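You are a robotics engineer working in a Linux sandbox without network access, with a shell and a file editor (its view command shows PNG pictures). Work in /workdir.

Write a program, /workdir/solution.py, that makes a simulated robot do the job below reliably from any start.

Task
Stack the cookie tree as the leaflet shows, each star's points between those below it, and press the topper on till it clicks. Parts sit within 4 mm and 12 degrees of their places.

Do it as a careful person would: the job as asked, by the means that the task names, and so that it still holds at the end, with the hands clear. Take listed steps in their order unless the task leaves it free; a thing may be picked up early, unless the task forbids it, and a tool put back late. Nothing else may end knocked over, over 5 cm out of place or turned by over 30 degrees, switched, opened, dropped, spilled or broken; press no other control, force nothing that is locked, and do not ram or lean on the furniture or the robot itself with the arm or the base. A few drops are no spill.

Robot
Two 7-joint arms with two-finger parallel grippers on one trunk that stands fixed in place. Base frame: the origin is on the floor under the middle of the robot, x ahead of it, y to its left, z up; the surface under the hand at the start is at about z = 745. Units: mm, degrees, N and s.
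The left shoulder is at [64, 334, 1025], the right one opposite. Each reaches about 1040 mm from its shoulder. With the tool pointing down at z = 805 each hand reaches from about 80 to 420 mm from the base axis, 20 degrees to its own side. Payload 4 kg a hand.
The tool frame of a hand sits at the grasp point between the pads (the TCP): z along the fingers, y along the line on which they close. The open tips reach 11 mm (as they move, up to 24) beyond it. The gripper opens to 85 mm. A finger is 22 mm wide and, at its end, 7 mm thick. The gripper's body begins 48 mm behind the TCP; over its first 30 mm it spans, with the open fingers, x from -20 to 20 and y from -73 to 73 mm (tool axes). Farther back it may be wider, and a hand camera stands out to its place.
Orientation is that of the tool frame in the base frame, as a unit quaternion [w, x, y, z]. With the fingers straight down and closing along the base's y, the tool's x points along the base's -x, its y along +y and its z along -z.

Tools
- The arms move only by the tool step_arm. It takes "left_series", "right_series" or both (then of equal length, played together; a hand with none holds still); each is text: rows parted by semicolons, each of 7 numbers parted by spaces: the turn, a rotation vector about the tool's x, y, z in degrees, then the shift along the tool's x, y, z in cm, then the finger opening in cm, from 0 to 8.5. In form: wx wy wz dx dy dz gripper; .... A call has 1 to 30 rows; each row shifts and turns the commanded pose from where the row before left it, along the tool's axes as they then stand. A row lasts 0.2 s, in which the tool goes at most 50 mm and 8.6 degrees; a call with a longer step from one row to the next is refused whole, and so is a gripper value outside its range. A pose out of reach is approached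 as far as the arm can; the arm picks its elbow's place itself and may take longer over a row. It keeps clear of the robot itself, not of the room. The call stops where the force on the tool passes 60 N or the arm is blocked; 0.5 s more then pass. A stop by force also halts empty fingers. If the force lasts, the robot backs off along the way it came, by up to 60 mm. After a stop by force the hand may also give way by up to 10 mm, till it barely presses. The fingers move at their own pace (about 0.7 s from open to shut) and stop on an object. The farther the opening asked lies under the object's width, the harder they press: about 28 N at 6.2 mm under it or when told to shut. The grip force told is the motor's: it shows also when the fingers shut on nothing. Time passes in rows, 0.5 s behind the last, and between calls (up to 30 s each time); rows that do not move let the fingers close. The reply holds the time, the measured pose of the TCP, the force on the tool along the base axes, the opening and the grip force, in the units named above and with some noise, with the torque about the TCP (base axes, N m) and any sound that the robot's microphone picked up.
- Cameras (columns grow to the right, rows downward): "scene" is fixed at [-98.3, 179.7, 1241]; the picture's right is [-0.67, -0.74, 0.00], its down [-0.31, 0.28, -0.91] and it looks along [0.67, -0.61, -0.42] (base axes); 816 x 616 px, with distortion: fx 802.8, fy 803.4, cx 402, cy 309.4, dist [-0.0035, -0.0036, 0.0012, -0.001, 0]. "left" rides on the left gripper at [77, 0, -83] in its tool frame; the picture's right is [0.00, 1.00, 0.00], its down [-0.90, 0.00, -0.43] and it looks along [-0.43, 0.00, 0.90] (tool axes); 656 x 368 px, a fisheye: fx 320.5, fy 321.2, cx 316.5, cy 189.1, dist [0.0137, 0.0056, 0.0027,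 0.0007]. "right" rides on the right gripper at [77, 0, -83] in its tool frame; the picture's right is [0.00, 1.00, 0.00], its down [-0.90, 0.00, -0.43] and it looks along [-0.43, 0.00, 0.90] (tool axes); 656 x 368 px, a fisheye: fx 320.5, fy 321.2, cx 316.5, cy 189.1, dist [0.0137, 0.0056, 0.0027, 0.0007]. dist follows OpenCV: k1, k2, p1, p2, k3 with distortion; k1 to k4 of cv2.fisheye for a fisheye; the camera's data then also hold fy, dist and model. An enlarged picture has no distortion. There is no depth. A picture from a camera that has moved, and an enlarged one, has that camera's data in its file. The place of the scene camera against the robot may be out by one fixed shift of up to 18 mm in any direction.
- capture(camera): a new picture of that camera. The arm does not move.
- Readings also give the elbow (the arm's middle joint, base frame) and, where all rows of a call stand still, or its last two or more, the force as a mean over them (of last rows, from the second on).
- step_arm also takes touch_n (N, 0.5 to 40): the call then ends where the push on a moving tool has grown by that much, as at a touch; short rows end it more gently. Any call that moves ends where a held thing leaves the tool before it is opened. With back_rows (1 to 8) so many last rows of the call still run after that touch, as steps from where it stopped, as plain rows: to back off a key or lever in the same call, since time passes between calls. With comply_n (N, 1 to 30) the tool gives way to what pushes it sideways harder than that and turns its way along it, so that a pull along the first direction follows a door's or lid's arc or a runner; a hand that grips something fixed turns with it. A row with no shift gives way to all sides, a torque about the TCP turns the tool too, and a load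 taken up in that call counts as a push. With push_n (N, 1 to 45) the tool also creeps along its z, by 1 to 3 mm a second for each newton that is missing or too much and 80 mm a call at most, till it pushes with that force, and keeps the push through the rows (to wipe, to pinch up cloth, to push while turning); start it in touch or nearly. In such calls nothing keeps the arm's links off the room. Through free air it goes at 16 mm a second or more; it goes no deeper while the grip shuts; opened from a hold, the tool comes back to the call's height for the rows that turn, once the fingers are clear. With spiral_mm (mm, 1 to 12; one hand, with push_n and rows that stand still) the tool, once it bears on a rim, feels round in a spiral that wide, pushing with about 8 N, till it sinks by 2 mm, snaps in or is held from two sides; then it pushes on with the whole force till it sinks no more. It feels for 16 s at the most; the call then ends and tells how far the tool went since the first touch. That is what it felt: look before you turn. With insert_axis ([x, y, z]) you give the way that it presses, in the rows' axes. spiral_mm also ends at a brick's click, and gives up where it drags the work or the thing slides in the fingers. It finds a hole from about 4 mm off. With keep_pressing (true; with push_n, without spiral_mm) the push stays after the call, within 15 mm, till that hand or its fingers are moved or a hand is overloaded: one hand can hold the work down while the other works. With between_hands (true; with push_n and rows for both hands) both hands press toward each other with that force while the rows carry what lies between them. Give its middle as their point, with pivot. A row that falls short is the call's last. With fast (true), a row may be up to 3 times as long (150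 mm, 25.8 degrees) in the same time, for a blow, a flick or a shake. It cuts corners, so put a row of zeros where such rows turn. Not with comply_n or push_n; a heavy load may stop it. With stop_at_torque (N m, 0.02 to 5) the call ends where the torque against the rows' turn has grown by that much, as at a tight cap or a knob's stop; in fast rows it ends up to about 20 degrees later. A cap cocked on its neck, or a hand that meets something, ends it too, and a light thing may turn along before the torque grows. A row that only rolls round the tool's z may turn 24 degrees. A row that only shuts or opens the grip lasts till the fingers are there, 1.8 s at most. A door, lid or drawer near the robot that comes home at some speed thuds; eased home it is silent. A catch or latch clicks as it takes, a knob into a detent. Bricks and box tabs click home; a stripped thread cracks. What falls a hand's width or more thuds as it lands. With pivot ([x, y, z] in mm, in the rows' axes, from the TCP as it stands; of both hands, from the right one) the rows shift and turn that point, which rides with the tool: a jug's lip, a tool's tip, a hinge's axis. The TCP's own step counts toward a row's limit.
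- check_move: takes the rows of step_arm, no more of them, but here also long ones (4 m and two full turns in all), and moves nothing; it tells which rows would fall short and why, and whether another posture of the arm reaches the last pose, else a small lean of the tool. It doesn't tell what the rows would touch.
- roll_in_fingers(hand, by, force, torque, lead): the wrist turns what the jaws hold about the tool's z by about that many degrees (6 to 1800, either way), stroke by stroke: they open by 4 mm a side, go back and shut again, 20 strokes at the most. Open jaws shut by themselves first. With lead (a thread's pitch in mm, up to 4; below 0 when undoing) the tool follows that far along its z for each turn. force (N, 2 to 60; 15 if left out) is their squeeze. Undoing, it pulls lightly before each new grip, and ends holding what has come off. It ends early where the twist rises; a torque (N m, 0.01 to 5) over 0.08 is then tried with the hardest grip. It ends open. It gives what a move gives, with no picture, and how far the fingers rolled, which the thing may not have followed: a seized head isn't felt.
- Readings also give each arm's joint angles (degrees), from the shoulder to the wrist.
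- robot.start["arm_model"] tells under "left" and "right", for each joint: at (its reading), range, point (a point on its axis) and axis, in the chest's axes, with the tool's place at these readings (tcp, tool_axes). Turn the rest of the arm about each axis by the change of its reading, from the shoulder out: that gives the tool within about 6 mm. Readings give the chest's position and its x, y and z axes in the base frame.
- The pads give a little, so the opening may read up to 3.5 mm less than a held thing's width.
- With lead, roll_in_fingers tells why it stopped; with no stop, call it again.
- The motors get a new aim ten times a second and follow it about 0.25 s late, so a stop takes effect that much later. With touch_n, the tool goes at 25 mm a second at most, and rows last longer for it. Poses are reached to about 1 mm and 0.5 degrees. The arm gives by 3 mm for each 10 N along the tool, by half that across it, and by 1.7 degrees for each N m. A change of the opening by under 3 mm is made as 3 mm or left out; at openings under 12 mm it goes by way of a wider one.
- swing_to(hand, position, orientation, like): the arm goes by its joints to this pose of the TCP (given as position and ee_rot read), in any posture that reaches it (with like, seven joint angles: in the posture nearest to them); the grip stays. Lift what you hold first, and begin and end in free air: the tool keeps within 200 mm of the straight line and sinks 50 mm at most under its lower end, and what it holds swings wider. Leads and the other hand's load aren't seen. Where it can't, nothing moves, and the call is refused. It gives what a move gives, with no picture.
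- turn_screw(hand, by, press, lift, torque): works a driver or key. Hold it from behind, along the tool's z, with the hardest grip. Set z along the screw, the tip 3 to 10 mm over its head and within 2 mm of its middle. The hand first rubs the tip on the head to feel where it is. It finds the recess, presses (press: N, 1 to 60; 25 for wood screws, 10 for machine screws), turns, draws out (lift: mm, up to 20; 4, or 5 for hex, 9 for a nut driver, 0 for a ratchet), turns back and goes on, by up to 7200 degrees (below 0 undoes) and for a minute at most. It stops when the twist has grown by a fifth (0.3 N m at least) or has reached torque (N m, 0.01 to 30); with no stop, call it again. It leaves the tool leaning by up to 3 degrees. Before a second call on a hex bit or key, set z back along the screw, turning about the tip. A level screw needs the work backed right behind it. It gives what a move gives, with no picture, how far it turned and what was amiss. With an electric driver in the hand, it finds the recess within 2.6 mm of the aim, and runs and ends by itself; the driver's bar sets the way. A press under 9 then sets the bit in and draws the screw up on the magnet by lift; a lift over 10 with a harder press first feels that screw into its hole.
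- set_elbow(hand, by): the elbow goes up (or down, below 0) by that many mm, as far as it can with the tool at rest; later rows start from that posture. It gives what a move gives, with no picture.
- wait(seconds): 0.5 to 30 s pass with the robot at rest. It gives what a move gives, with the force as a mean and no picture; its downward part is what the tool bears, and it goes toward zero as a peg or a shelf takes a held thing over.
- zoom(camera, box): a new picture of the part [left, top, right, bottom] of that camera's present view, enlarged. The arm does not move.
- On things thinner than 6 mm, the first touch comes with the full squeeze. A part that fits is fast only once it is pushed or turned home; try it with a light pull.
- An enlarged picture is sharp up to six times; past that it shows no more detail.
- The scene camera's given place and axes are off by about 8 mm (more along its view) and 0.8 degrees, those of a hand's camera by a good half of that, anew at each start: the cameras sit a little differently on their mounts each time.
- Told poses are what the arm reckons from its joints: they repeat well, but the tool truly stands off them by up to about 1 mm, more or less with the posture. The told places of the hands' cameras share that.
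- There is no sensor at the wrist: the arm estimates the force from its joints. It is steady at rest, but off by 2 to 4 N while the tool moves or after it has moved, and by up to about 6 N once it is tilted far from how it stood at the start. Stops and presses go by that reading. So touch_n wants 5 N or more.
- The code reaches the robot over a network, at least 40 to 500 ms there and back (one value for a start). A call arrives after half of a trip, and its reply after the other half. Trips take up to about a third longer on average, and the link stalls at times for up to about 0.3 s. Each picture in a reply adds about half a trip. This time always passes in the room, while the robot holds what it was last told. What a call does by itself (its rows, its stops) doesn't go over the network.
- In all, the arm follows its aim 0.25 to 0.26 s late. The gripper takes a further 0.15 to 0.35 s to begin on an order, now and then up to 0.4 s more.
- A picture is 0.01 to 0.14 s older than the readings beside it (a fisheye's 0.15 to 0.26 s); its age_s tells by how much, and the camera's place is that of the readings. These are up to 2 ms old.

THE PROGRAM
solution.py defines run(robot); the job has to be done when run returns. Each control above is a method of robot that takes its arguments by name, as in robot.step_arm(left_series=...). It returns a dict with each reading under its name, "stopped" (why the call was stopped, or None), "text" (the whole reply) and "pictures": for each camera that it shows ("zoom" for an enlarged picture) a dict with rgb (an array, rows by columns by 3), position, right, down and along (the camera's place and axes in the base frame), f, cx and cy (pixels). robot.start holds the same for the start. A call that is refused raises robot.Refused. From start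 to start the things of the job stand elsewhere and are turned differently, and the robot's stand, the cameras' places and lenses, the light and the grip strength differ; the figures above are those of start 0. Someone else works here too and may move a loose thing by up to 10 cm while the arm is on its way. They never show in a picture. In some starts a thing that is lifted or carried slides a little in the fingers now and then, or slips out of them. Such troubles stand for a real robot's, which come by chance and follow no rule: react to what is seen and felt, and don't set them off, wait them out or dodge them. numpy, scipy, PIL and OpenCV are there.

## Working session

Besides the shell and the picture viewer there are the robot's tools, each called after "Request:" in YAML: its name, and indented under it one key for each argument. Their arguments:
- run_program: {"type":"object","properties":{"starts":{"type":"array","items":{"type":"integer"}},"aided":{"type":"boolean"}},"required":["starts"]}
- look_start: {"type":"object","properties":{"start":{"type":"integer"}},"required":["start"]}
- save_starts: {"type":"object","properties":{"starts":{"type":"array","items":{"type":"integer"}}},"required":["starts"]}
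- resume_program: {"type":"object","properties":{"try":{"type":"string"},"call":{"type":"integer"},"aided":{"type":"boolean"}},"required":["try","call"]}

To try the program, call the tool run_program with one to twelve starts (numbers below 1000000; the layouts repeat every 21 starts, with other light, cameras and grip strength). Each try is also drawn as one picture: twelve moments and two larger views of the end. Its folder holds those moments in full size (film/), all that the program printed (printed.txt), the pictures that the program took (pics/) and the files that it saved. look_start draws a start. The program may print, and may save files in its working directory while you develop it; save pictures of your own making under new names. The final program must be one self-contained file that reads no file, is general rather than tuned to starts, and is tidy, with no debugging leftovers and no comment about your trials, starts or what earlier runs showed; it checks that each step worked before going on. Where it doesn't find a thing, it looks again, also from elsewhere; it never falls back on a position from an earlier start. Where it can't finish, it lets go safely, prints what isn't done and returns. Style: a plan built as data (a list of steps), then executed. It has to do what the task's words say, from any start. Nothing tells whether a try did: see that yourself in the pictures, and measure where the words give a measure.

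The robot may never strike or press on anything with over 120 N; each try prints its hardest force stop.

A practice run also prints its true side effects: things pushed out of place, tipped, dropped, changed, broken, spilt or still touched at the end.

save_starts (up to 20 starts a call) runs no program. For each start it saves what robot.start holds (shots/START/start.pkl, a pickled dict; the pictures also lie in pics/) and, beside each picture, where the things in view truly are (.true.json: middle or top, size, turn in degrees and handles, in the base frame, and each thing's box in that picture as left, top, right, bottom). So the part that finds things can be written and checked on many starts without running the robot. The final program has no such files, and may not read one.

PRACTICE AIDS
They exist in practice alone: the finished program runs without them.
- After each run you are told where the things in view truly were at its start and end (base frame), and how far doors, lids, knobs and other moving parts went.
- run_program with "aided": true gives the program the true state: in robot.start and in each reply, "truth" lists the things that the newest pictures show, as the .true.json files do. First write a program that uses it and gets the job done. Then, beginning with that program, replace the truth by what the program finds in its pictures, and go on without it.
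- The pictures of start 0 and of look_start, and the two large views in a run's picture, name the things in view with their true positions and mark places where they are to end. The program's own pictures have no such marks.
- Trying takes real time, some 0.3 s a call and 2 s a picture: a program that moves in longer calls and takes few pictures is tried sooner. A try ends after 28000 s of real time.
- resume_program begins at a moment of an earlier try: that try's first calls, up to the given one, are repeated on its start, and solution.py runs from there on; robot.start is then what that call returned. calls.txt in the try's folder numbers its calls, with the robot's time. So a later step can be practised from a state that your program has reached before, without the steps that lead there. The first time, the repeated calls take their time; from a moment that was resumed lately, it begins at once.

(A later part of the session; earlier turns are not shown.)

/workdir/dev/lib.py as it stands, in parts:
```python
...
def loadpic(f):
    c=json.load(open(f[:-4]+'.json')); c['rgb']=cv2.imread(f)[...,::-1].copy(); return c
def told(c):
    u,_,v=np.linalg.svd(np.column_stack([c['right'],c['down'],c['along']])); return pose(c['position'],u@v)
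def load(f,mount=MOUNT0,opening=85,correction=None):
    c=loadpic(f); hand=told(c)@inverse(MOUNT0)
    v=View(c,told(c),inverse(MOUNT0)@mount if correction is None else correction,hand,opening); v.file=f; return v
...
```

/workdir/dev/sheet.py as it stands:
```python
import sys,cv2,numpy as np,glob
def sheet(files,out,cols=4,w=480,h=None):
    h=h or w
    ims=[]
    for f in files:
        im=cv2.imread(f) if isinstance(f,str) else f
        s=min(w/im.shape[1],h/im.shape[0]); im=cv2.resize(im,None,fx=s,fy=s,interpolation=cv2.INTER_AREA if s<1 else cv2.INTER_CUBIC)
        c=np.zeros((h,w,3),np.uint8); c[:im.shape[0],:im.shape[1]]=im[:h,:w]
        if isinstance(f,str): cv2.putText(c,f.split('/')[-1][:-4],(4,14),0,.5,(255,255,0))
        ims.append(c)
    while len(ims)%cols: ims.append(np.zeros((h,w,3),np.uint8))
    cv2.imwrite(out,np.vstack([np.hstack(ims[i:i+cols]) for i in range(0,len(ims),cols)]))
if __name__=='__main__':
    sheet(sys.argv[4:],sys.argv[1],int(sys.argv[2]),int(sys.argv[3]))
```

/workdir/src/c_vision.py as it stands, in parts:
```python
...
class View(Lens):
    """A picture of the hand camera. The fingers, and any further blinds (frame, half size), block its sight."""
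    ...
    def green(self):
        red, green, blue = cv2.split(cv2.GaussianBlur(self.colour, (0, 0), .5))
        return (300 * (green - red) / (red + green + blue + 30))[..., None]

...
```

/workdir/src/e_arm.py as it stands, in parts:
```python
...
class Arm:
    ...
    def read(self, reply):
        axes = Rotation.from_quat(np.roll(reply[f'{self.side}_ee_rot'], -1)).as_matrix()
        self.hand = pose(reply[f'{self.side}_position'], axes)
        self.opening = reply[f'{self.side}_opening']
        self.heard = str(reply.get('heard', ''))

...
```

Request:
run_program:
  starts: [0,9]
  aided: true

```text
start 0: the program ran to its end; ended at 563 s after 325 calls; force stops 0; side effects: none; picture: runs/014_start0/film.png
truly, at the start (base frame, mm): marble cookie stand middle [621.0, -436.0, 832.0], turned 2.0 degrees; giant star cookie middle [572.0, -190.0, 766.0], turned -90.0 degrees; ring mint middle [514.0, -390.0, 751.0], turned 92.0 degrees; large star cookie middle [572.0, -680.0, 766.0], turned -77.0 degrees; ring mint middle [448.0, -482.0, 751.0], turned 142.0 degrees; broad star cookie middle [694.0, -245.0, 766.0], turned -64.0 degrees; ring mint middle [472.0, -24.0, 751.0], turned 108.0 degrees; medium star cookie middle [694.0, -625.0, 766.0], turned -51.0 degrees; ring mint middle [554.0, -862.0, 751.0], turned -73.0 degrees; small star cookie middle [687.0, -130.0, 766.0], turned -38.0 degrees; ring mint middle [379.0, -664.0, 751.0], turned 99.0 degrees; tiny star cookie middle [687.0, -740.0, 766.0], turned -25.0 degrees; ring mint middle [798.0, -780.0, 751.0], turned -16.0 degrees; gold sugar topper middle [532.0, -790.0, 781.0], turned -90.0 degrees; pale cooling board middle [627.0, -195.0, 753.0], turned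 -90.0 degrees
truly, at the end (base frame, mm): marble cookie stand middle [620.0, -436.0, 832.0], turned 2.0 degrees; giant star cookie middle [621.0, -437.0, 772.0], turned -148.0 degrees; ring mint middle [514.0, -390.0, 751.0], turned 92.0 degrees; large star cookie middle [620.0, -436.0, 795.0], turned -55.0 degrees; ring mint middle [448.0, -482.0, 751.0], turned 142.0 degrees; broad star cookie middle [654.0, -532.0, 767.0], turned -177.0 degrees; ring mint middle [620.0, -437.0, 784.0], turned 19.0 degrees; medium star cookie middle [694.0, -625.0, 766.0], turned -51.0 degrees; ring mint middle [554.0, -862.0, 751.0], turned -73.0 degrees; small star cookie middle [687.0, -130.0, 766.0], turned -38.0 degrees; ring mint middle [620.0, -436.0, 807.0], turned 124.0 degrees; tiny star cookie middle [687.0, -740.0, 766.0], turned -25.0 degrees; ring mint middle [798.0, -780.0, 751.0], turned -16.0 degrees; gold sugar topper middle [532.0, -790.0, 781.0], turned -90.0 degrees; cookie tree leaflet middle [878.0, -450.0, 878.0], turned -88.0 degrees; dark cooling board middle [627.0, -675.0, 753.0], turned -90.0 degrees
stack part 5, the broad star: the broad star caught on the dowel
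stack part 5, the broad star: the arm fell short
stack part 5, the broad star: the dowel is not where it was
Not done: stack part 5, the broad star; stack part 6, the mint; stack part 7, the medium star; stack part 8, the mint; stack part 9, the small star; stack part 10, the mint; stack part 11, the tiny star; stack part 12, the mint; press the topper on; clear the hands

start 9: the program ran to its end; ended at 312 s after 172 calls; force stops 0; side effects: none; picture: runs/014_start9/film.png
truly, at the start (base frame, mm): marble cookie stand middle [563.0, -485.0, 832.0], turned -89.0 degrees; giant star cookie middle [478.0, -217.0, 766.0], turned -72.0 degrees; ring mint middle [390.0, -566.0, 751.0], turned 1.0 degrees; large star cookie middle [572.0, -730.0, 766.0], turned -77.0 degrees; ring mint middle [418.0, -494.0, 751.0], turned -171.0 degrees; broad star cookie middle [611.0, -232.0, 766.0], turned -46.0 degrees; ring mint middle [456.0, -80.0, 758.0], turned -95.0 degrees; medium star cookie middle [694.0, -675.0, 766.0], turned -51.0 degrees; ring mint middle [718.0, -583.0, 757.0], turned -22.0 degrees; small star cookie middle [569.0, -125.0, 766.0], turned -20.0 degrees; ring mint middle [701.0, -453.0, 751.0], turned -160.0 degrees; tiny star cookie middle [687.0, -790.0, 766.0], turned -25.0 degrees; ring mint middle [555.0, -936.0, 751.0], turned -84.0 degrees; gold sugar topper middle [532.0, -840.0, 781.0], turned -90.0 degrees; pale cooling board middle [532.0, -205.0, 753.0], turned -72.0 degrees; dark cooling board middle [627.0, -725.0, 753.0], turned -90.0 degrees
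truly, at the end (base frame, mm): marble cookie stand middle [563.0, -485.0, 832.0], turned -89.0 degrees; giant star cookie middle [690.0, -316.0, 758.0], turned 39.0 degrees; ring mint middle [390.0, -566.0, 751.0], turned 1.0 degrees; large star cookie middle [572.0, -730.0, 766.0], turned -77.0 degrees; ring mint middle [418.0, -494.0, 751.0], turned -171.0 degrees; broad star cookie middle [611.0, -232.0, 766.0], turned -46.0 degrees; ring mint middle [456.0, -80.0, 758.0], turned -95.0 degrees; medium star cookie middle [694.0, -675.0, 766.0], turned -51.0 degrees; ring mint middle [718.0, -583.0, 757.0], turned -22.0 degrees; small star cookie middle [569.0, -125.0, 766.0], turned -20.0 degrees; ring mint middle [701.0, -453.0, 751.0], turned -160.0 degrees; tiny star cookie middle [687.0, -790.0, 766.0], turned -25.0 degrees; ring mint middle [555.0, -936.0, 751.0], turned -84.0 degrees; gold sugar topper middle [532.0, -840.0, 781.0], turned -90.0 degrees; pale cooling board middle [532.0, -205.0, 753.0], turned -72.0 degrees
stack part 1, the giant star: the giant star caught on the dowel
stack part 1, the giant star: no giant star was found that the hand can take
stack part 1, the giant star: no giant star was found that the hand can take
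Not done: stack part 1, the giant star; stack part 2, the mint; stack part 3, the large star; stack part 4, the mint; stack part 5, the broad star; stack part 6, the mint; stack part 7, the medium star; stack part 8, the mint; stack part 9, the small star; stack part 10, the mint; stack part 11, the tiny star; stack part 12, the mint; press the topper on; clear the hands
```

```bash
cd /workdir; grep -v '   \. ' runs/014_start0/log.txt | cut -c1-230 | head -150
```

```text
[   0.0 c0] ===== park the left arm (real 0)
[   4.0 c1] ===== calibrate the camera (real 5)
[  20.7 c13] stand 0.73 [ 618.5 -439.   918.8] y0.0 l0.0
[  20.7 c13] leaflet 0.86 [ 782.  -457.1  747.4] y2.4 l28.2
[  20.7 c13] boards [(0.62, '[ 625.8 -678.4  749.8] y89.8 l0.0'), (0.56, '[ 627.1 -199.2  749.8] y89.6 l0.0')]
[  53.5 c28]   locate Icing [7] 0.97 [ 572.2 -192.4  761.1] y29.9 l0.2
[  53.5 c28]   locate Icing [7] 0.97 [ 572.2 -192.4  761.1] y29.9 l0.2
[  53.5 c28]   locate Icing [8] 0.96 [ 572. -193.  761.] y29.9 l0.3
[  53.5 c28]   locate Icing [9] 0.96 [ 571.6 -192.3  760.7] y30.0 l0.1
[  53.5 c28]   locate Icing [10] 0.97 [ 572.  -193.   760.7] y29.9 l0.0
[  53.5 c28]   locate Icing [11] 0.95 [ 573.6 -190.1  760.8] y29.9 l0.6
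[  53.5 c28]   locate Icing [12] 0.97 [ 571.3 -188.6  760.5] y29.9 l0.4
[  53.5 c28] calibration (array([1.6, 2.6, 1. ]), array([ 0.4, -0. , -0.1]))
[  53.5 c28] ===== find the parts (real 106)
[  77.2 c41] stand 0.73 [ 619.6 -437.5  919.1] y-0.0 l0.0
[  77.2 c41] leaflet 0.83 [ 782.2 -455.9  747.2] y2.4 l28.9
[  77.2 c41] boards [(0.59, '[ 625.6 -677.   749.7] y89.7 l0.0'), (0.53, '[ 626.8 -197.8  749.8] y89.8 l0.0')]
[  85.0 c45]   locate Icing [19, 20] 0.96 [ 571.7 -190.2  760.8] y29.9 l0.2
[  85.0 c45]   locate Icing [19, 20] 0.30 [ 576.1 -190.   758.2] y30.2 l4.9
[  85.0 c45]   locate Icing [19, 20] 0.25 [ 571.5 -191.7  774.7] y30.4 l0.7
[  85.0 c45]   locate Icing [19, 20] 0.20 [ 571.2 -191.7  780.9] y30.9 l1.4
[  85.0 c45]   locate Icing [19, 20] 0.18 [ 571.  -191.8  786.9] y30.8 l3.0
[  85.0 c45]   locate Icing [19, 20] 0.17 [ 580.9 -208.1  764.6] y27.9 l1.7
[  85.0 c45] inspect [ 568.2 -192.6  772. ] ('giant star', '[ 571.7 -190.2  760.8] y29.9 l0.0') | giant sta [572.0, -190.0, 766.0] y-90.0 t0
[  93.3 c49]   locate Icing [21, 22] 0.71 [ 571.3 -679.9  760.8] y42.9 l0.1
[  93.3 c49]   locate Icing [21, 22] 0.27 [ 575.  -679.8  760.8] y44.2 l2.5
[  93.3 c49]   locate Icing [21, 22] 0.26 [ 569.9 -681.3  774.1] y44.0 l0.8
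[  93.3 c49]   locate Icing [21, 22] 0.15 [ 581.  -682.   765.1] y42.1 l3.1
[  93.3 c49]   locate Icing [21, 22] 0.14 [ 559.  -678.3  719.8] y44.8 l2.0
[  93.3 c49] inspect [ 569.2 -682.1  772. ] ('large star', '[ 571.3 -679.9  760.8] y42.9 l0.0') | large sta [572.0, -680.0, 766.0] y-77.0 t0
[ 101.5 c53]   locate Icing [23, 24] 0.78 [ 693.4 -245.5  760.3] y-4.0 l0.8
[ 101.5 c53]   locate Icing [23, 24] 0.28 [ 694.8 -249.6  769. ] y54.2 l10.3
[ 101.5 c53]   locate Icing [23, 24] 0.16 [ 688.7 -243.4  762.4] y55.5 l3.2
[ 101.5 c53]   locate Icing [23, 24] 0.15 [ 692.8 -246.9  780.3] y57.3 l2.9
[ 101.5 c53] inspect [ 692.  -246.4  772. ] ('broad star', '[ 693.5 -245.5  760.2] y-4.0 l0.0') | broad sta [694.0, -245.0, 766.0] y-64.0 t0
[ 111.3 c58]   locate Icing [25, 26] 0.88 [ 692.2 -625.5  761.8] y8.9 l0.4
[ 111.3 c58]   locate Icing [25, 26] 0.26 [ 692.1 -625.3  762.5] y3.0 l1.0
[ 111.3 c58]   locate Icing [25, 26] 0.21 [ 677.8 -629.1  784. ] y4.6 l7.7
[ 111.3 c58] inspect [ 691.6 -625.7  772. ] ('medium star', '[ 692.3 -625.4  761.7] y9.0 l0.0') | medium st [694.0, -625.0, 766.0] y-51.0 t0
[ 118.8 c62]   locate Icing [27, 28] 0.86 [ 687.3 -130.6  760.3] y21.9 l0.3
[ 118.8 c62]   locate Icing [27, 28] 0.31 [ 691.1 -131.1  759.2] y22.4 l5.5
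[ 118.8 c62] inspect [ 685.9 -132.3  772. ] ('small star', '[ 687.2 -130.6  760.3] y21.9 l0.0') | small sta [687.0, -130.0, 766.0] y-38.0 t0
[ 126.0 c66]   locate Icing [29, 30] 0.75 [ 688.7 -740.1  757.8] y34.8 l0.6
[ 126.0 c66] inspect [ 684.4 -741.7  772. ] ('tiny star', '[ 688.4 -740.1  757.9] y35.0 l0.0') | tiny star [687.0, -740.0, 766.0] y-25.0 t0
[ 131.5 c70]   locate Shape [31, 32] 0.55 [ 531.6 -791.1  757.4] y-269.8 l1.4
[ 131.5 c70] inspect [ 526.6 -785.3  780. ] None None
[ 141.2 c75]   locate Mint [33, 34] 0.79 [ 378.  -663.7  751.2] y1.2 l0.7
[ 141.2 c75] inspect [ 377.2 -662.5  753. ] ('mint', '[ 378.  -663.7  751.2] y1.4 l0.0') | ring mint [379.0, -664.0, 751.0] y99.0 t0
[ 150.9 c79]   locate Mint [35, 36] 0.67 [472.8 -25.2 753.1] y0.1 l3.3
[ 150.9 c79] inspect [471.9 -24.4 753. ] ('mint', '[472.8 -25.3 753.4] y0.1 l0.0') | ring mint [472.0, -24.0, 751.0] y108.0 t0
[ 159.4 c83]   locate Mint [37, 38] 0.74 [ 448.  -482.3  752.3] y1.4 l0.7
[ 159.4 c83] inspect [ 446.3 -482.8  753. ] ('mint', '[ 448.1 -482.3  752.3] y1.8 l0.0') | ring mint [448.0, -482.0, 751.0] y142.0 t0
[ 167.9 c87]   locate Mint [39, 40] 0.80 [ 552.1 -864.5  748.9] y0.2 l1.0
[ 167.9 c87] inspect [ 551.5 -863.2  753. ] ('mint', '[ 552.1 -864.6  748.8] y0.2 l0.0') | ring mint [554.0, -862.0, 751.0] y-73.0 t0
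[ 176.4 c91]   locate Mint [41, 42] 0.76 [ 512.8 -390.4  751.2] y1.3 l1.4
[ 176.4 c91] inspect [ 514.3 -388.3  753. ] ('mint', '[ 512.8 -390.4  751.2] y1.6 l0.0') | ring mint [514.0, -390.0, 751.0] y92.0 t0
[ 184.0 c95]   locate Mint [43, 44] 0.48 [ 616.8 -199.8  763.7] y40.5 l92.0
[ 184.0 c95] inspect [ 620.8 -176.2  753. ] None None
[ 192.3 c99]   locate Mint [45, 46] 0.64 [ 797.1 -782.   749.7] y0.5 l3.9
[ 192.3 c99] inspect [ 796.4 -781.2  753. ] ('mint', '[ 797.1 -781.9  750.3] y0.5 l0.0') | ring mint [798.0, -780.0, 751.0] y-16.0 t0
[ 192.3 c99] ===== stack part 1, the giant star (real 385)
[ 192.3 c99] grasps giant star 4 ('[ 571.7 -190.2  760.8] y89.9 l0.0', 'hand', '[ 599.  -237.6  782.4] y-240.1 l160.0', 'cost', 0)
[ 206.4 c103] follow_up [47] 0.93 [ 571.4 -190.2  760.9] y89.9 l0.0 moved [-0.3 -0.   0.2] | giant sta [572.0, -190.0, 766.0] y-90.0 t0
[ 211.7 c106] follow_up [47, 48] 0.81 [ 571.3 -190.2  760.9] y89.9 l0.0 moved [-0.1  0.  -0.1] | giant sta [572.0, -190.0, 766.0] y-90.0 t0
[ 216.5 c110] hold 49 0.79 change [-1.1 -0.1  1.6] [ 0.2 -0.8  0.6] vs plan [-1.6 -0.4  1.9] world [ 570.  -188.3  780.2] y89.4 l0.8 | giant sta [572.0, -190.0, 787.0] y-90.0 t0
[ 223.4 c115]   locate Shape [50, 51] 0.88 [ 620.6 -435.2  918.2] y0.6 l0.0
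[ 223.4 c115] dowel [ 620.6 -435.2  918.2] hand [ 593.6 -487.8 1002.7] y63.0 l160.7 | marble co [621.0, -436.0, 832.0] y2.0 t0
[ 225.2 c117] hold 52 0.79 change [-0.4  0.1  0.9] [ 0.   0.3 -0.1] vs plan [-2.  -0.3  2.8] world [ 620.7 -433.5  937.9] y32.5 l0.3 | giant sta [620.0, -436.0, 945.0] y-147.0 t1
[ 228.4 c120] hold 53 0.79 change [ 0.  -0.   0.1] [-0.1  0.  -0. ] vs plan [-2.  -0.3  2.9] world [ 621.  -434.9  904.4] y32.6 l0.3 | giant sta [620.0, -437.0, 911.0] y-147.0 t1
[ 231.5 c122] hold 54 0.75 change [ 0.1  0.  -0. ] [-0.2  0.1 -0. ] vs plan [-1.9 -0.3  2.9] world [ 620.6 -434.5  858.2] y32.7 l0.2 | giant sta [620.0, -437.0, 865.0] y-147.0 t0
[ 234.7 c124] hold 55 0.64 change [ 0.1 -0.  -0.1] [ 0.  -0.1 -0. ] vs plan [-1.8 -0.3  2.8] world [ 621.3 -434.9  813.2] y32.2 l0.1 | giant sta [621.0, -437.0, 820.0] y-148.0 t1
[ 237.8 c126] hold 56 0.83 change [ 0.  0. -0.] [ 0.1  0.1 -0. ] vs plan [-1.8 -0.3  2.8] world [ 621.2 -435.   767.5] y32.2 l0.1 | giant sta [621.0, -437.0, 774.0] y-148.0 t1
[ 241.1 c129] SEATED giant star 57 0.91 [-0.4 -1.6  0.3] dyaw -0.2 | giant sta [621.0, -437.0, 772.0] y-148.0 t0
[ 241.1 c129] ===== stack part 2, the mint (real 500)
[ 241.1 c129] grasps mint 886 ('[472.8 -25.3 753.4] y-239.9 l0.0', 'hand', '[476.8 -32.3 774.2] y-239.9 l142.0', 'cost', 0.0)
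[ 252.1 c133] follow_up [58] 0.91 [471.4 -23.8 750.6] y-240.7 l0.0 moved [-1.4  1.6 -2.8] | ring mint [472.0, -24.0, 751.0] y108.0 t0
[ 257.4 c136] follow_up [58, 59] 0.80 [471.7 -24.2 751.1] y-240.8 l0.0 moved [ 0.2 -0.4  0.5] | ring mint [472.0, -24.0, 751.0] y108.0 t0
[ 262.5 c140] hold 60 0.90 change [-0.5  1.1  1.2] [-0.1  0.   0.1] vs plan [0.4 0.2 1.8] world [470.4 -22.9 771.1] y-240.8 l0.0 | ring mint [471.0, -23.0, 771.0] y107.0 t0
[ 270.8 c145]   locate Shape [61, 62] 0.86 [ 620.3 -436.1  919.2] y0.3 l0.0
[ 270.8 c145] dowel [ 620.3 -436.1  919.2] hand [ 613.2 -440.2 1006.7] y32.4 l141.9 | marble co [621.0, -436.0, 832.0] y2.0 t0
[ 272.4 c147] hold 63 0.92 change [-0.2 -0.   0.4] [0. 0. 0.] vs plan [0.1 0.1 2.3] world [ 620.7 -436.   945.8] y32.5 l0.1 | ring mint [620.0, -437.0, 946.0] y20.0 t0
[ 275.7 c150] hold 64 0.91 change [-0.1 -0.   0.1] [-0.1 -0.   0.1] vs plan [0.  0.1 2.4] world [ 620.8 -435.6  911.3] y32.0 l0.1 | ring mint [620.0, -437.0, 912.0] y20.0 t0
[ 278.6 c152] hold 65 0.82 change [-0.  -0.   0.1] [0.  0.1 0. ] vs plan [0.  0.1 2.4] world [ 621.2 -436.1  869.4] y31.9 l0.0 | ring mint [620.0, -437.0, 870.0] y20.0 t0
[ 281.6 c154] hold 66 0.84 change [-0.   0.1  0. ] [ 0.1  0.1 -0. ] vs plan [-0.   0.2  2.5] world [ 621.1 -435.8  826.5] y32.4 l0.1 | ring mint [620.0, -437.0, 827.0] y20.0 t0
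[ 284.4 c156] hold 67 0.83 change [ 0. -0. -0.] [-0.  -0.1  0. ] vs plan [-0.   0.2  2.4] world [ 620.9 -435.7  784.1] y32.4 l0.1 | ring mint [620.0, -437.0, 785.0] y20.0 t0
[ 287.8 c159] SEATED mint 68 0.88 [ 0.2 -0.1 -0.4] dyaw -0.0 | ring mint [620.0, -437.0, 784.0] y19.0 t0
[ 287.8 c159] ===== stack part 3, the large star (real 609)
[ 287.8 c159] grasps large star 3 ('[ 571.3 -679.9  760.8] y-17.1 l0.0', 'hand', '[ 523.7 -690.8  784.1] y12.9 l160.0', 'cost', 0)
[ 296.0 c163] follow_up [69] 0.92 [ 571.8 -680.   760.5] y-17.0 l0.0 moved [ 0.5 -0.1 -0.4] | large sta [572.0, -680.0, 766.0] y-77.0 t0
[ 301.3 c166] follow_up [69, 70] 0.76 [ 571.3 -680.1  761. ] y-17.0 l0.0 moved [-0.5 -0.1  0.6] | large sta [572.0, -680.0, 766.0] y-77.0 t0
[ 306.3 c170] hold 71 0.80 change [-2.  -0.4  2. ] [ 0.2 -1.5 -0.1] vs plan [-1.4  0.2  2.3] world [ 573.5 -679.5  779.5] y-16.9 l1.3 | large sta [572.0, -680.0, 786.0] y-77.0 t1
[ 313.5 c175]   locate Shape [72, 73] 0.87 [ 620.6 -436.2  918.3] y-0.3 l0.0
[ 313.5 c175] dowel [ 620.6 -436.2  918.3] hand [ 577.8 -463.3 1005.2] y32.2 l161.0 | marble co [621.0, -436.0, 832.0] y2.0 t0
[ 315.3 c177] hold 74 0.74 change [0.  0.1 0.5] [-0.4  0.5 -0.2] vs plan [-1.3  0.3  2.8] world [ 621.4 -436.5  938.1] y2.5 l0.6 | large sta [620.0, -438.0, 945.0] y-58.0 t1
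[ 318.5 c180] hold 75 0.75 change [-0.1 -0.   0.2] [0.2 0.1 0.1] vs plan [-1.5  0.2  3. ] world [ 621.6 -435.8  904.2] y2.0 l0.0 | large sta [620.0, -437.0, 911.0] y-58.0 t1
[ 322.0 c182] hold 76 0.72 change [-0.1  0.  -0.5] [-0.  -0.7 -0. ] vs plan [-1.6  0.2  2.5] world [ 621.3 -435.7  848.1] y2.2 l0.8 | large sta [620.0, -437.0, 855.0] y-58.0 t0
[ 325.6 c184] hold 77 0.75 change [-0.3 -0.  -0.5] [ 0.  -0.7  0.1] vs plan [-1.9  0.2  1.9] world [ 621.3 -435.8  791.1] y2.4 l0.7 | large sta [620.0, -437.0, 798.0] y-58.0 t0
[ 328.7 c187] SEATED large star 78 0.87 [-1.  -1.   0.2] dyaw 0.7 | ring mint [620.0, -437.0, 784.0] y19.0 t0
[ 328.7 c187] ===== stack part 4, the mint (real 713)
[ 328.7 c187] grasps mint 670 ('[ 378.  -663.7  751.2] y41.4 l0.0', 'hand', '[ 372. -669.  772.] y41.4 l142.0', 'cost', 0.0)
[ 338.5 c191] follow_up [79] 0.93 [ 378.7 -663.   750.8] y41.8 l0.0 moved [ 0.7  0.7 -0.3] | ring mint [379.0, -664.0, 751.0] y99.0 t0
[ 343.8 c194] follow_up [79, 80] 0.92 [ 378.6 -663.   751. ] y43.0 l0.0 moved [-0.1 -0.   0.1] | ring mint [379.0, -664.0, 751.0] y99.0 t0
[ 348.8 c198] hold 81 0.92 change [ 0.  -0.3  0.7] [-0.1  0.3  0.1] vs plan [-0.1  0.2  0.7] world [ 378.6 -662.3  771.1] y42.9 l0.3 | ring mint [378.0, -664.0, 771.0] y99.0 t0
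[ 356.3 c203]   locate Shape [82, 83] 0.82 [ 619.8 -436.4  919.1] y0.4 l0.0
[ 356.3 c203] dowel [ 619.8 -436.4  919.1] hand [ 617.  -444.  1005.7] y63.3 l141.7 | marble co [620.0, -436.0, 832.0] y2.0 t0
[ 357.9 c205] hold 84 0.95 change [-0.2  0.   0.2] [ 0.1 -0.4 -0.1] vs plan [-0.3  0.2  0.9] world [ 619.7 -435.2  945.6] y63.0 l0.4 | ring mint [620.0, -437.0, 946.0] y119.0 t0
[ 361.3 c208] hold 85 0.96 change [ 0.  0. -0.] [ 0.  -0.1 -0. ] vs plan [-0.3  0.2  0.9] world [ 620.1 -435.4  911.4] y63.0 l0.4 | ring mint [620.0, -437.0, 912.0] y119.0 t0
[ 364.6 c210] hold 86 0.86 change [ 0. -0. -0.] [-0.   0.1 -0. ] vs plan [-0.2  0.2  0.8] world [ 619.8 -435.6  859.6] y63.0 l0.1 | ring mint [620.0, -437.0, 860.0] y120.0 t0
[ 367.9 c212] hold 87 0.84 change [ 0.  -0.  -0.1] [-0. -0.  0.] vs plan [-0.2  0.2  0.7] world [ 619.9 -435.8  807.5] y63.1 l0.1 | ring mint [620.0, -437.0, 808.0] y120.0 t0
[ 371.0 c215] SEATED mint 88 0.88 [-0.3  0.4 -0.3] dyaw 0.2 | ring mint [620.0, -437.0, 807.0] y118.0 t0
[ 371.0 c215] ===== stack part 5, the broad star (real 821)
[ 371.0 c215] grasps broad star 3 ('[ 693.5 -245.5  760.2] y56.0 l0.0', 'hand', '[ 690.5 -288.3  784.8] y86.0 l160.0', 'cost', 0)
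[ 378.9 c219] follow_up [89] 0.96 [ 693.3 -245.3  760.6] y55.9 l0.0 moved [-0.2  0.2  0.4] | broad sta [694.0, -245.0, 766.0] y-64.0 t0
[ 384.2 c222] follow_up [89, 90] 0.93 [ 693.2 -245.6  760.8] y55.9 l0.0 moved [-0.1 -0.3  0.3] | broad sta [694.0, -245.0, 766.0] y-64.0 t0
[ 389.3 c226] hold 91 0.87 change [-2.4 -0.3  2.6] [ 0.1 -1.   0.7] vs plan [-2.  -0.2  2.9] world [ 693.4 -242.6  779.4] y55.2 l1.1 | broad sta [694.0, -245.0, 786.0] y-65.0 t0
[ 396.1 c231]   locate Shape [92, 93] 0.86 [ 619.9 -436.3  919. ] y0.1 l0.0
[ 396.1 c231] dowel [ 619.9 -436.3  919. ] hand [ 599.4 -476.8 1006.5] y63.6 l161.0 | marble co [620.0, -436.0, 832.0] y2.0 t0
[ 397.9 c233] hold 94 0.81 change [-0.1  0.   0.4] [ 0.1  0.4 -0.1] vs plan [-2.1 -0.2  3.2] world [ 619.6 -435.7  938.6] y33.1 l0.2 | broad sta [619.0, -438.0, 946.0] y-87.0 t1
[ 401.0 c236] hold 95 0.84 change [-3.5 -0.2 -6.9] [  0.1 -11.    0.3] vs plan [-5.6 -0.4 -3.7] world [ 620.9 -434.9  913.5] y33.3 l10.9 | broad sta [619.0, -438.0, 921.0] y-87.0 t10
[ 401.0 c236] TROUBLE the broad star caught on the dowel pic 95 last fit (0.84, '[ 620.9 -434.9  913.4] y33.3 l10.9')
[ 423.3 c251] stand 0.53 [ 619.4 -438.2  919.1] y0.0 l0.0
[ 423.3 c251] leaflet 0.78 [ 782.  -455.6  747. ] y2.4 l29.1
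[ 423.3 c251] boards [(0.55, '[ 625.9 -677.2  749.7] y89.7 l0.0'), (0.53, '[ 626.9 -197.7  749.8] y89.7 l0.0')]
[ 431.9 c255]   locate Icing [102, 103] 0.77 [ 675.5 -309.5  755.2] y17.6 l0.4
[ 431.9 c255]   locate Icing [102, 103] 0.30 [ 677.4 -311.1  758.3] y18.2 l7.3
[ 431.9 c255]   locate Icing [102, 103] 0.15 [ 675.4 -309.7  755.4] y33.5 l1.1
[ 431.9 c255]   locate Icing [102, 103] 0.18 [ 671.9 -324.6  777.3] y17.1 l4.8
[ 431.9 c255] inspect [ 671.3 -306.8  772. ] ('broad star', '[ 675.5 -309.5  755.3] y17.6 l0.0') | broad sta [676.0, -309.0, 760.0] y18.0 t0
[ 438.7 c259]   locate Icing [104, 105] 0.15 [ 604.  -406.1  790.5] y19.7 l0.4
[ 438.7 c259]   locate Icing [104, 105] 0.16 [ 618.6 -404.4  768.6] y34.4 l4.8
[ 438.7 c259] inspect [ 626.7 -412.9  772. ] None None
[ 444.1 c263]   locate Icing [106, 107] 0.16 [ 637.4 -458.1  790.9] y30.4 l7.1
[ 444.1 c263]   locate Icing [106, 107] 0.21 [ 635.9 -462.2  796.1] y34.3 l3.7
[ 444.1 c263] inspect [ 640.5 -456.3  772. ] None None
[ 451.2 c267]   locate Shape [108, 109] 0.81 [ 531.6 -790.2  754.4] y89.7 l0.4
[ 451.2 c267] inspect [ 527.5 -786.4  780. ] ('topper', '[ 531.5 -790.1  754.3] y89.8 l0.0') | gold suga [532.0, -790.0, 781.0] y-90.0 t0
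[ 451.2 c267] grasps broad star 2 ('[ 675.5 -309.5  755.3] y-102.4 l0.0', 'hand', '[ 662.5 -268.6  780. ] y-72.4 l160.0', 'cost', 0)
[ 468.0 c272] follow_up [110] 0.96 [ 675.2 -309.7  755.1] y-102.3 l0.0 moved [-0.3 -0.2 -0.3] | broad sta [676.0, -309.0, 760.0] y18.0 t0
[ 473.3 c275] follow_up [110, 111] 0.77 [ 675.5 -310.1  754.6] y-102.3 l0.0 moved [ 0.2 -0.3 -0.4] | broad sta [676.0, -309.0, 760.0] y18.0 t0
[ 478.4 c278] TROUBLE the arm fell short pic 111 last fit (0.77, '[ 675.5 -310.1  754.6] y-102.3 l0.0')
[ 508.4 c294] stand 0.40 [ 618.1 -441.9  919. ] y0.0 l0.0
[ 508.4 c294] leaflet 0.77 [ 781.3 -456.3  747.3] y2.4 l29.0
[ 508.4 c294] boards [(0.56, '[ 626.4 -677.2  749.8] y89.9 l0.0'), (0.47, '[ 625.4 -197.1  750. ] y89.7 l0.0')]
[ 516.4 c298]   locate Icing [118, 119] 0.73 [611.8 -54.7 753.4] y13.2 l11.2
[ 516.4 c298]   locate Icing [118, 119] 0.26 [611.9 -54.5 753.5] y7.6 l9.9
[ 516.4 c298]   locate Icing [118, 119] 0.18 [615.2 -51.2 757.7] y16.6 l5.2
[ 516.4 c298]   locate Icing [118, 119] 0.15 [613.8 -62.  757.9] y13.4 l1.6
[ 516.4 c298] inspect [609.8 -57.7 772. ] ('broad star', '[611.8 -54.7 753.4] y13.2 l11.2') | broad sta [612.0, -53.0, 759.0] y-107.0 t11
[ 523.9 c302]   locate Icing [120, 121] 0.16 [ 631.  -416.7  789.7] y5.2 l1.9
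[ 523.9 c302]   locate Icing [120, 121] 0.14 [ 621.2 -404.9  772.2] y33.2 l5.4
```

```bash
cd /workdir && grep -n 'c27[1-9]\]\|c22[2-6]\]' runs/014_start0/log.txt | cut -c1-230; python3 dev/sheet.py pics/a.png 3 640 runs/014_start0/o0{89,90,91,94,95,70}.jpg
```

```text
237:[ 384.2 c222] follow_up [89, 90] 0.93 [ 693.2 -245.6  760.8] y55.9 l0.0 moved [-0.1 -0.3  0.3] | broad sta [694.0, -245.0, 766.0] y-64.0 t0
238:[ 385.7 c223]    . step_arm 3 {'touch_n': 6} [690.0, -288.0, 785.3] F [1.0, -0.4, -0.1] op 64.8 0.1 q [-2, 59, 10, 64, -32, 63, -71]  
239:[ 387.9 c224]    . step_arm 1  [690.1, -288.1, 785.9] F [0.9, -0.5, -0.1] op 48.7 16.8 q [-2, 59, 10, 64, -32, 63, -71]  
240:[ 389.3 c225]    . step_arm 4  [689.9, -288.2, 805.7] F [1.3, 0.4, -1.2] op 48.7 16.3 q [-2, 57, 10, 63, -32, 65, -72]  
241:[ 389.3 c226] hold 91 0.87 change [-2.4 -0.3  2.6] [ 0.1 -1.   0.7] vs plan [-2.  -0.2  2.9] world [ 693.4 -242.6  779.4] y55.2 l1.1 | broad sta [694.0, -245.0, 786.0] y-65.0 t0
288:[ 468.0 c271]    . step_arm 6 {'touch_n': 8} [634.3, -278.0, 859.5] F [0.2, 0.1, 0.0] op 65.1 0.2 q [7, 47, -16, 77, 36, 63, 71]  
289:[ 468.0 c272] follow_up [110] 0.96 [ 675.2 -309.7  755.1] y-102.3 l0.0 moved [-0.3 -0.2 -0.3] | broad sta [676.0, -309.0, 760.0] y18.0 t0
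290:[ 469.5 c273]    . step_arm 3  [662.5, -269.4, 859.1] F [1.4, -0.9, 0.0] op 65.1 0.0 q [8, 50, -16, 69, 35, 67, 74]  
291:[ 473.3 c274]    . step_arm 9 {'touch_n': 6} [662.0, -268.3, 784.7] F [1.6, 0.2, 0.5] op 65.1 0.0 q [9, 56, -14, 72, 38, 58, 68]  
292:[ 473.3 c275] follow_up [110, 111] 0.77 [ 675.5 -310.1  754.6] y-102.3 l0.0 moved [ 0.2 -0.3 -0.4] | broad sta [676.0, -309.0, 760.0] y18.0 t0
293:[ 475.0 c276]    . step_arm 4 {'touch_n': 6} [663.4, -269.2, 781.0] F [1.0, 0.6, 3.2] op 65.7 0.6 q [9, 56, -14, 73, 38, 58, 69]  
294:[ 476.9 c277]    . step_arm 1  [665.1, -268.0, 784.0] F [3.0, 0.5, 6.3] op 48.7 16.6 q [9, 56, -14, 73, 38, 57, 68]  
295:[ 478.4 c278]    . step_arm 4  [663.2, -269.7, 799.4] F [1.6, -0.1, -1.8] op 48.7 16.8 q [8, 55, -14, 72, 37, 60, 70]  
296:[ 478.4 c278] TROUBLE the arm fell short pic 111 last fit (0.77, '[ 675.5 -310.1  754.6] y-102.3 l0.0')
297:[ 481.4 c279]    . step_arm 11  [663.1, -268.4, 1008.7] F [0.7, -0.5, -0.9] op 48.7 16.8 q [8, 43, -18, 55, 32, 86, 83]  
```

View /workdir/pics/a.png

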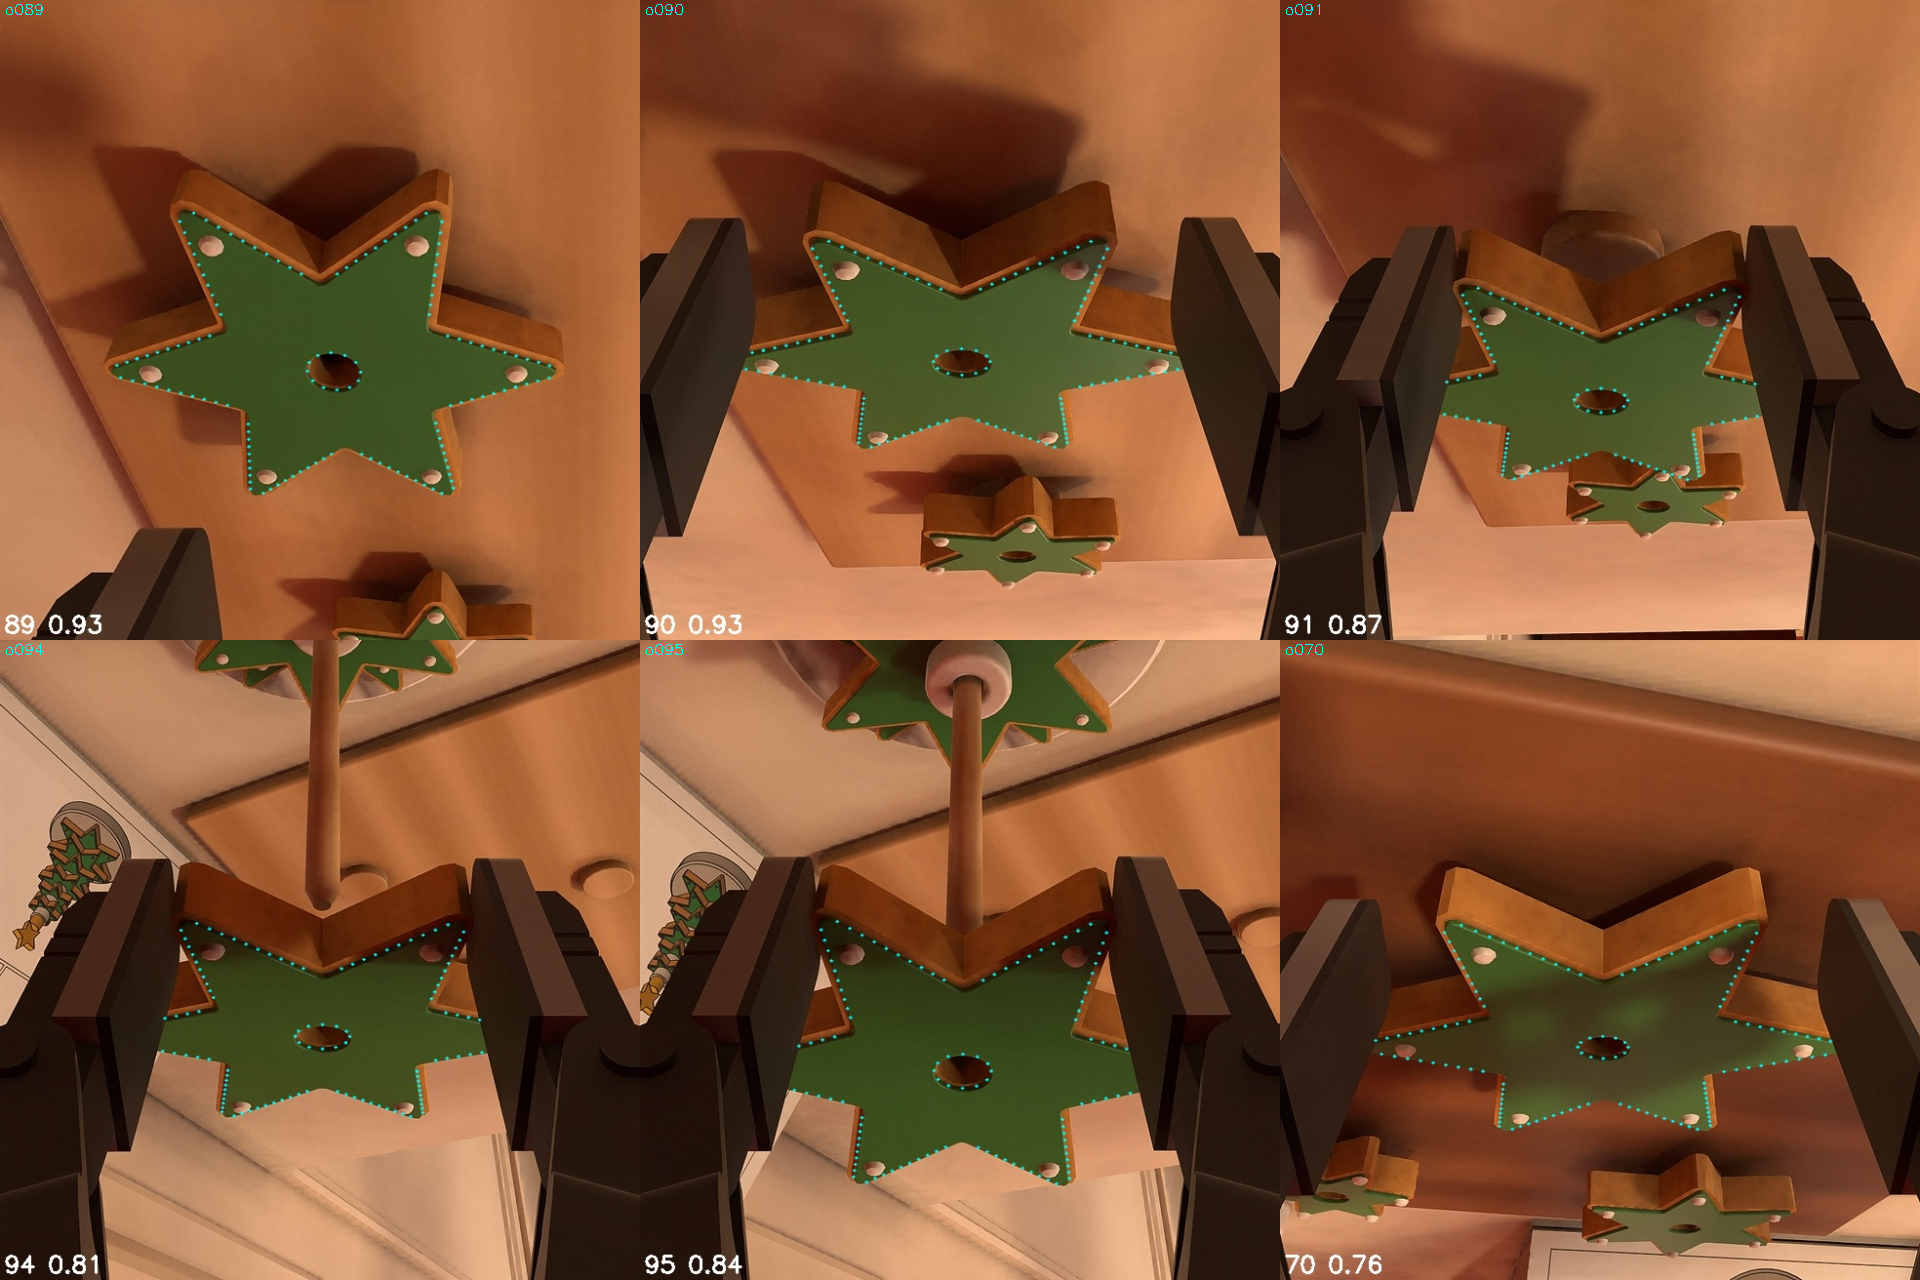

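```bash
cd /workdir && ls runs/014_start0/pics | sed -n '1,12p'; cat > dev/lib2.py <<'EOF'
exec(open('/workdir/dev/lib.py').read())
class Run:
    def __init__(s,d):
        s.d=d; s.rec={r[0]:r for r in pickle.load(open(d+'/views.pkl','rb'))}; s.files=[f for f in sorted(glob.glob(d+'/pics/*.png')) if '/000_' not in f]
        s.log=open(d+'/log.txt').read().splitlines()
    def view(s,i):
        _,hand,C,op,T=s.rec[i]; c=loadpic(s.files[i-1]); v=View(c,told(c),C,hand,op); v.index=i; v.truth=T; return v
EOF
python3 - <<'EOF'
exec(open('/workdir/dev/lib2.py').read())
r=Run('runs/014_start0'); print(len(r.files),len(r.rec))
v=r.view(94); im=v.colour[...,::-1].astype(np.uint8)
g=cv2.cvtColor(np.clip(128+1.5*v.green[...,0],0,255).astype(np.uint8),cv2.COLOR_GRAY2BGR)
im2=r.view(71).colour[...,::-1].astype(np.uint8); g2=cv2.cvtColor(np.clip(128+1.5*r.view(71).green[...,0],0,255).astype(np.uint8),cv2.COLOR_GRAY2BGR)
sheet([x[200:510,150:500] for x in (im,g,im2,g2)],'pics/a.png',2,900,800)
EOF
```

```text
000_left.json
000_left.png
000_right.json
000_right.png
000_scene.json
000_scene.png
004_right.json
004_right.png
006_right.json
006_right.png
009_right.json
009_right.png
128 128
```

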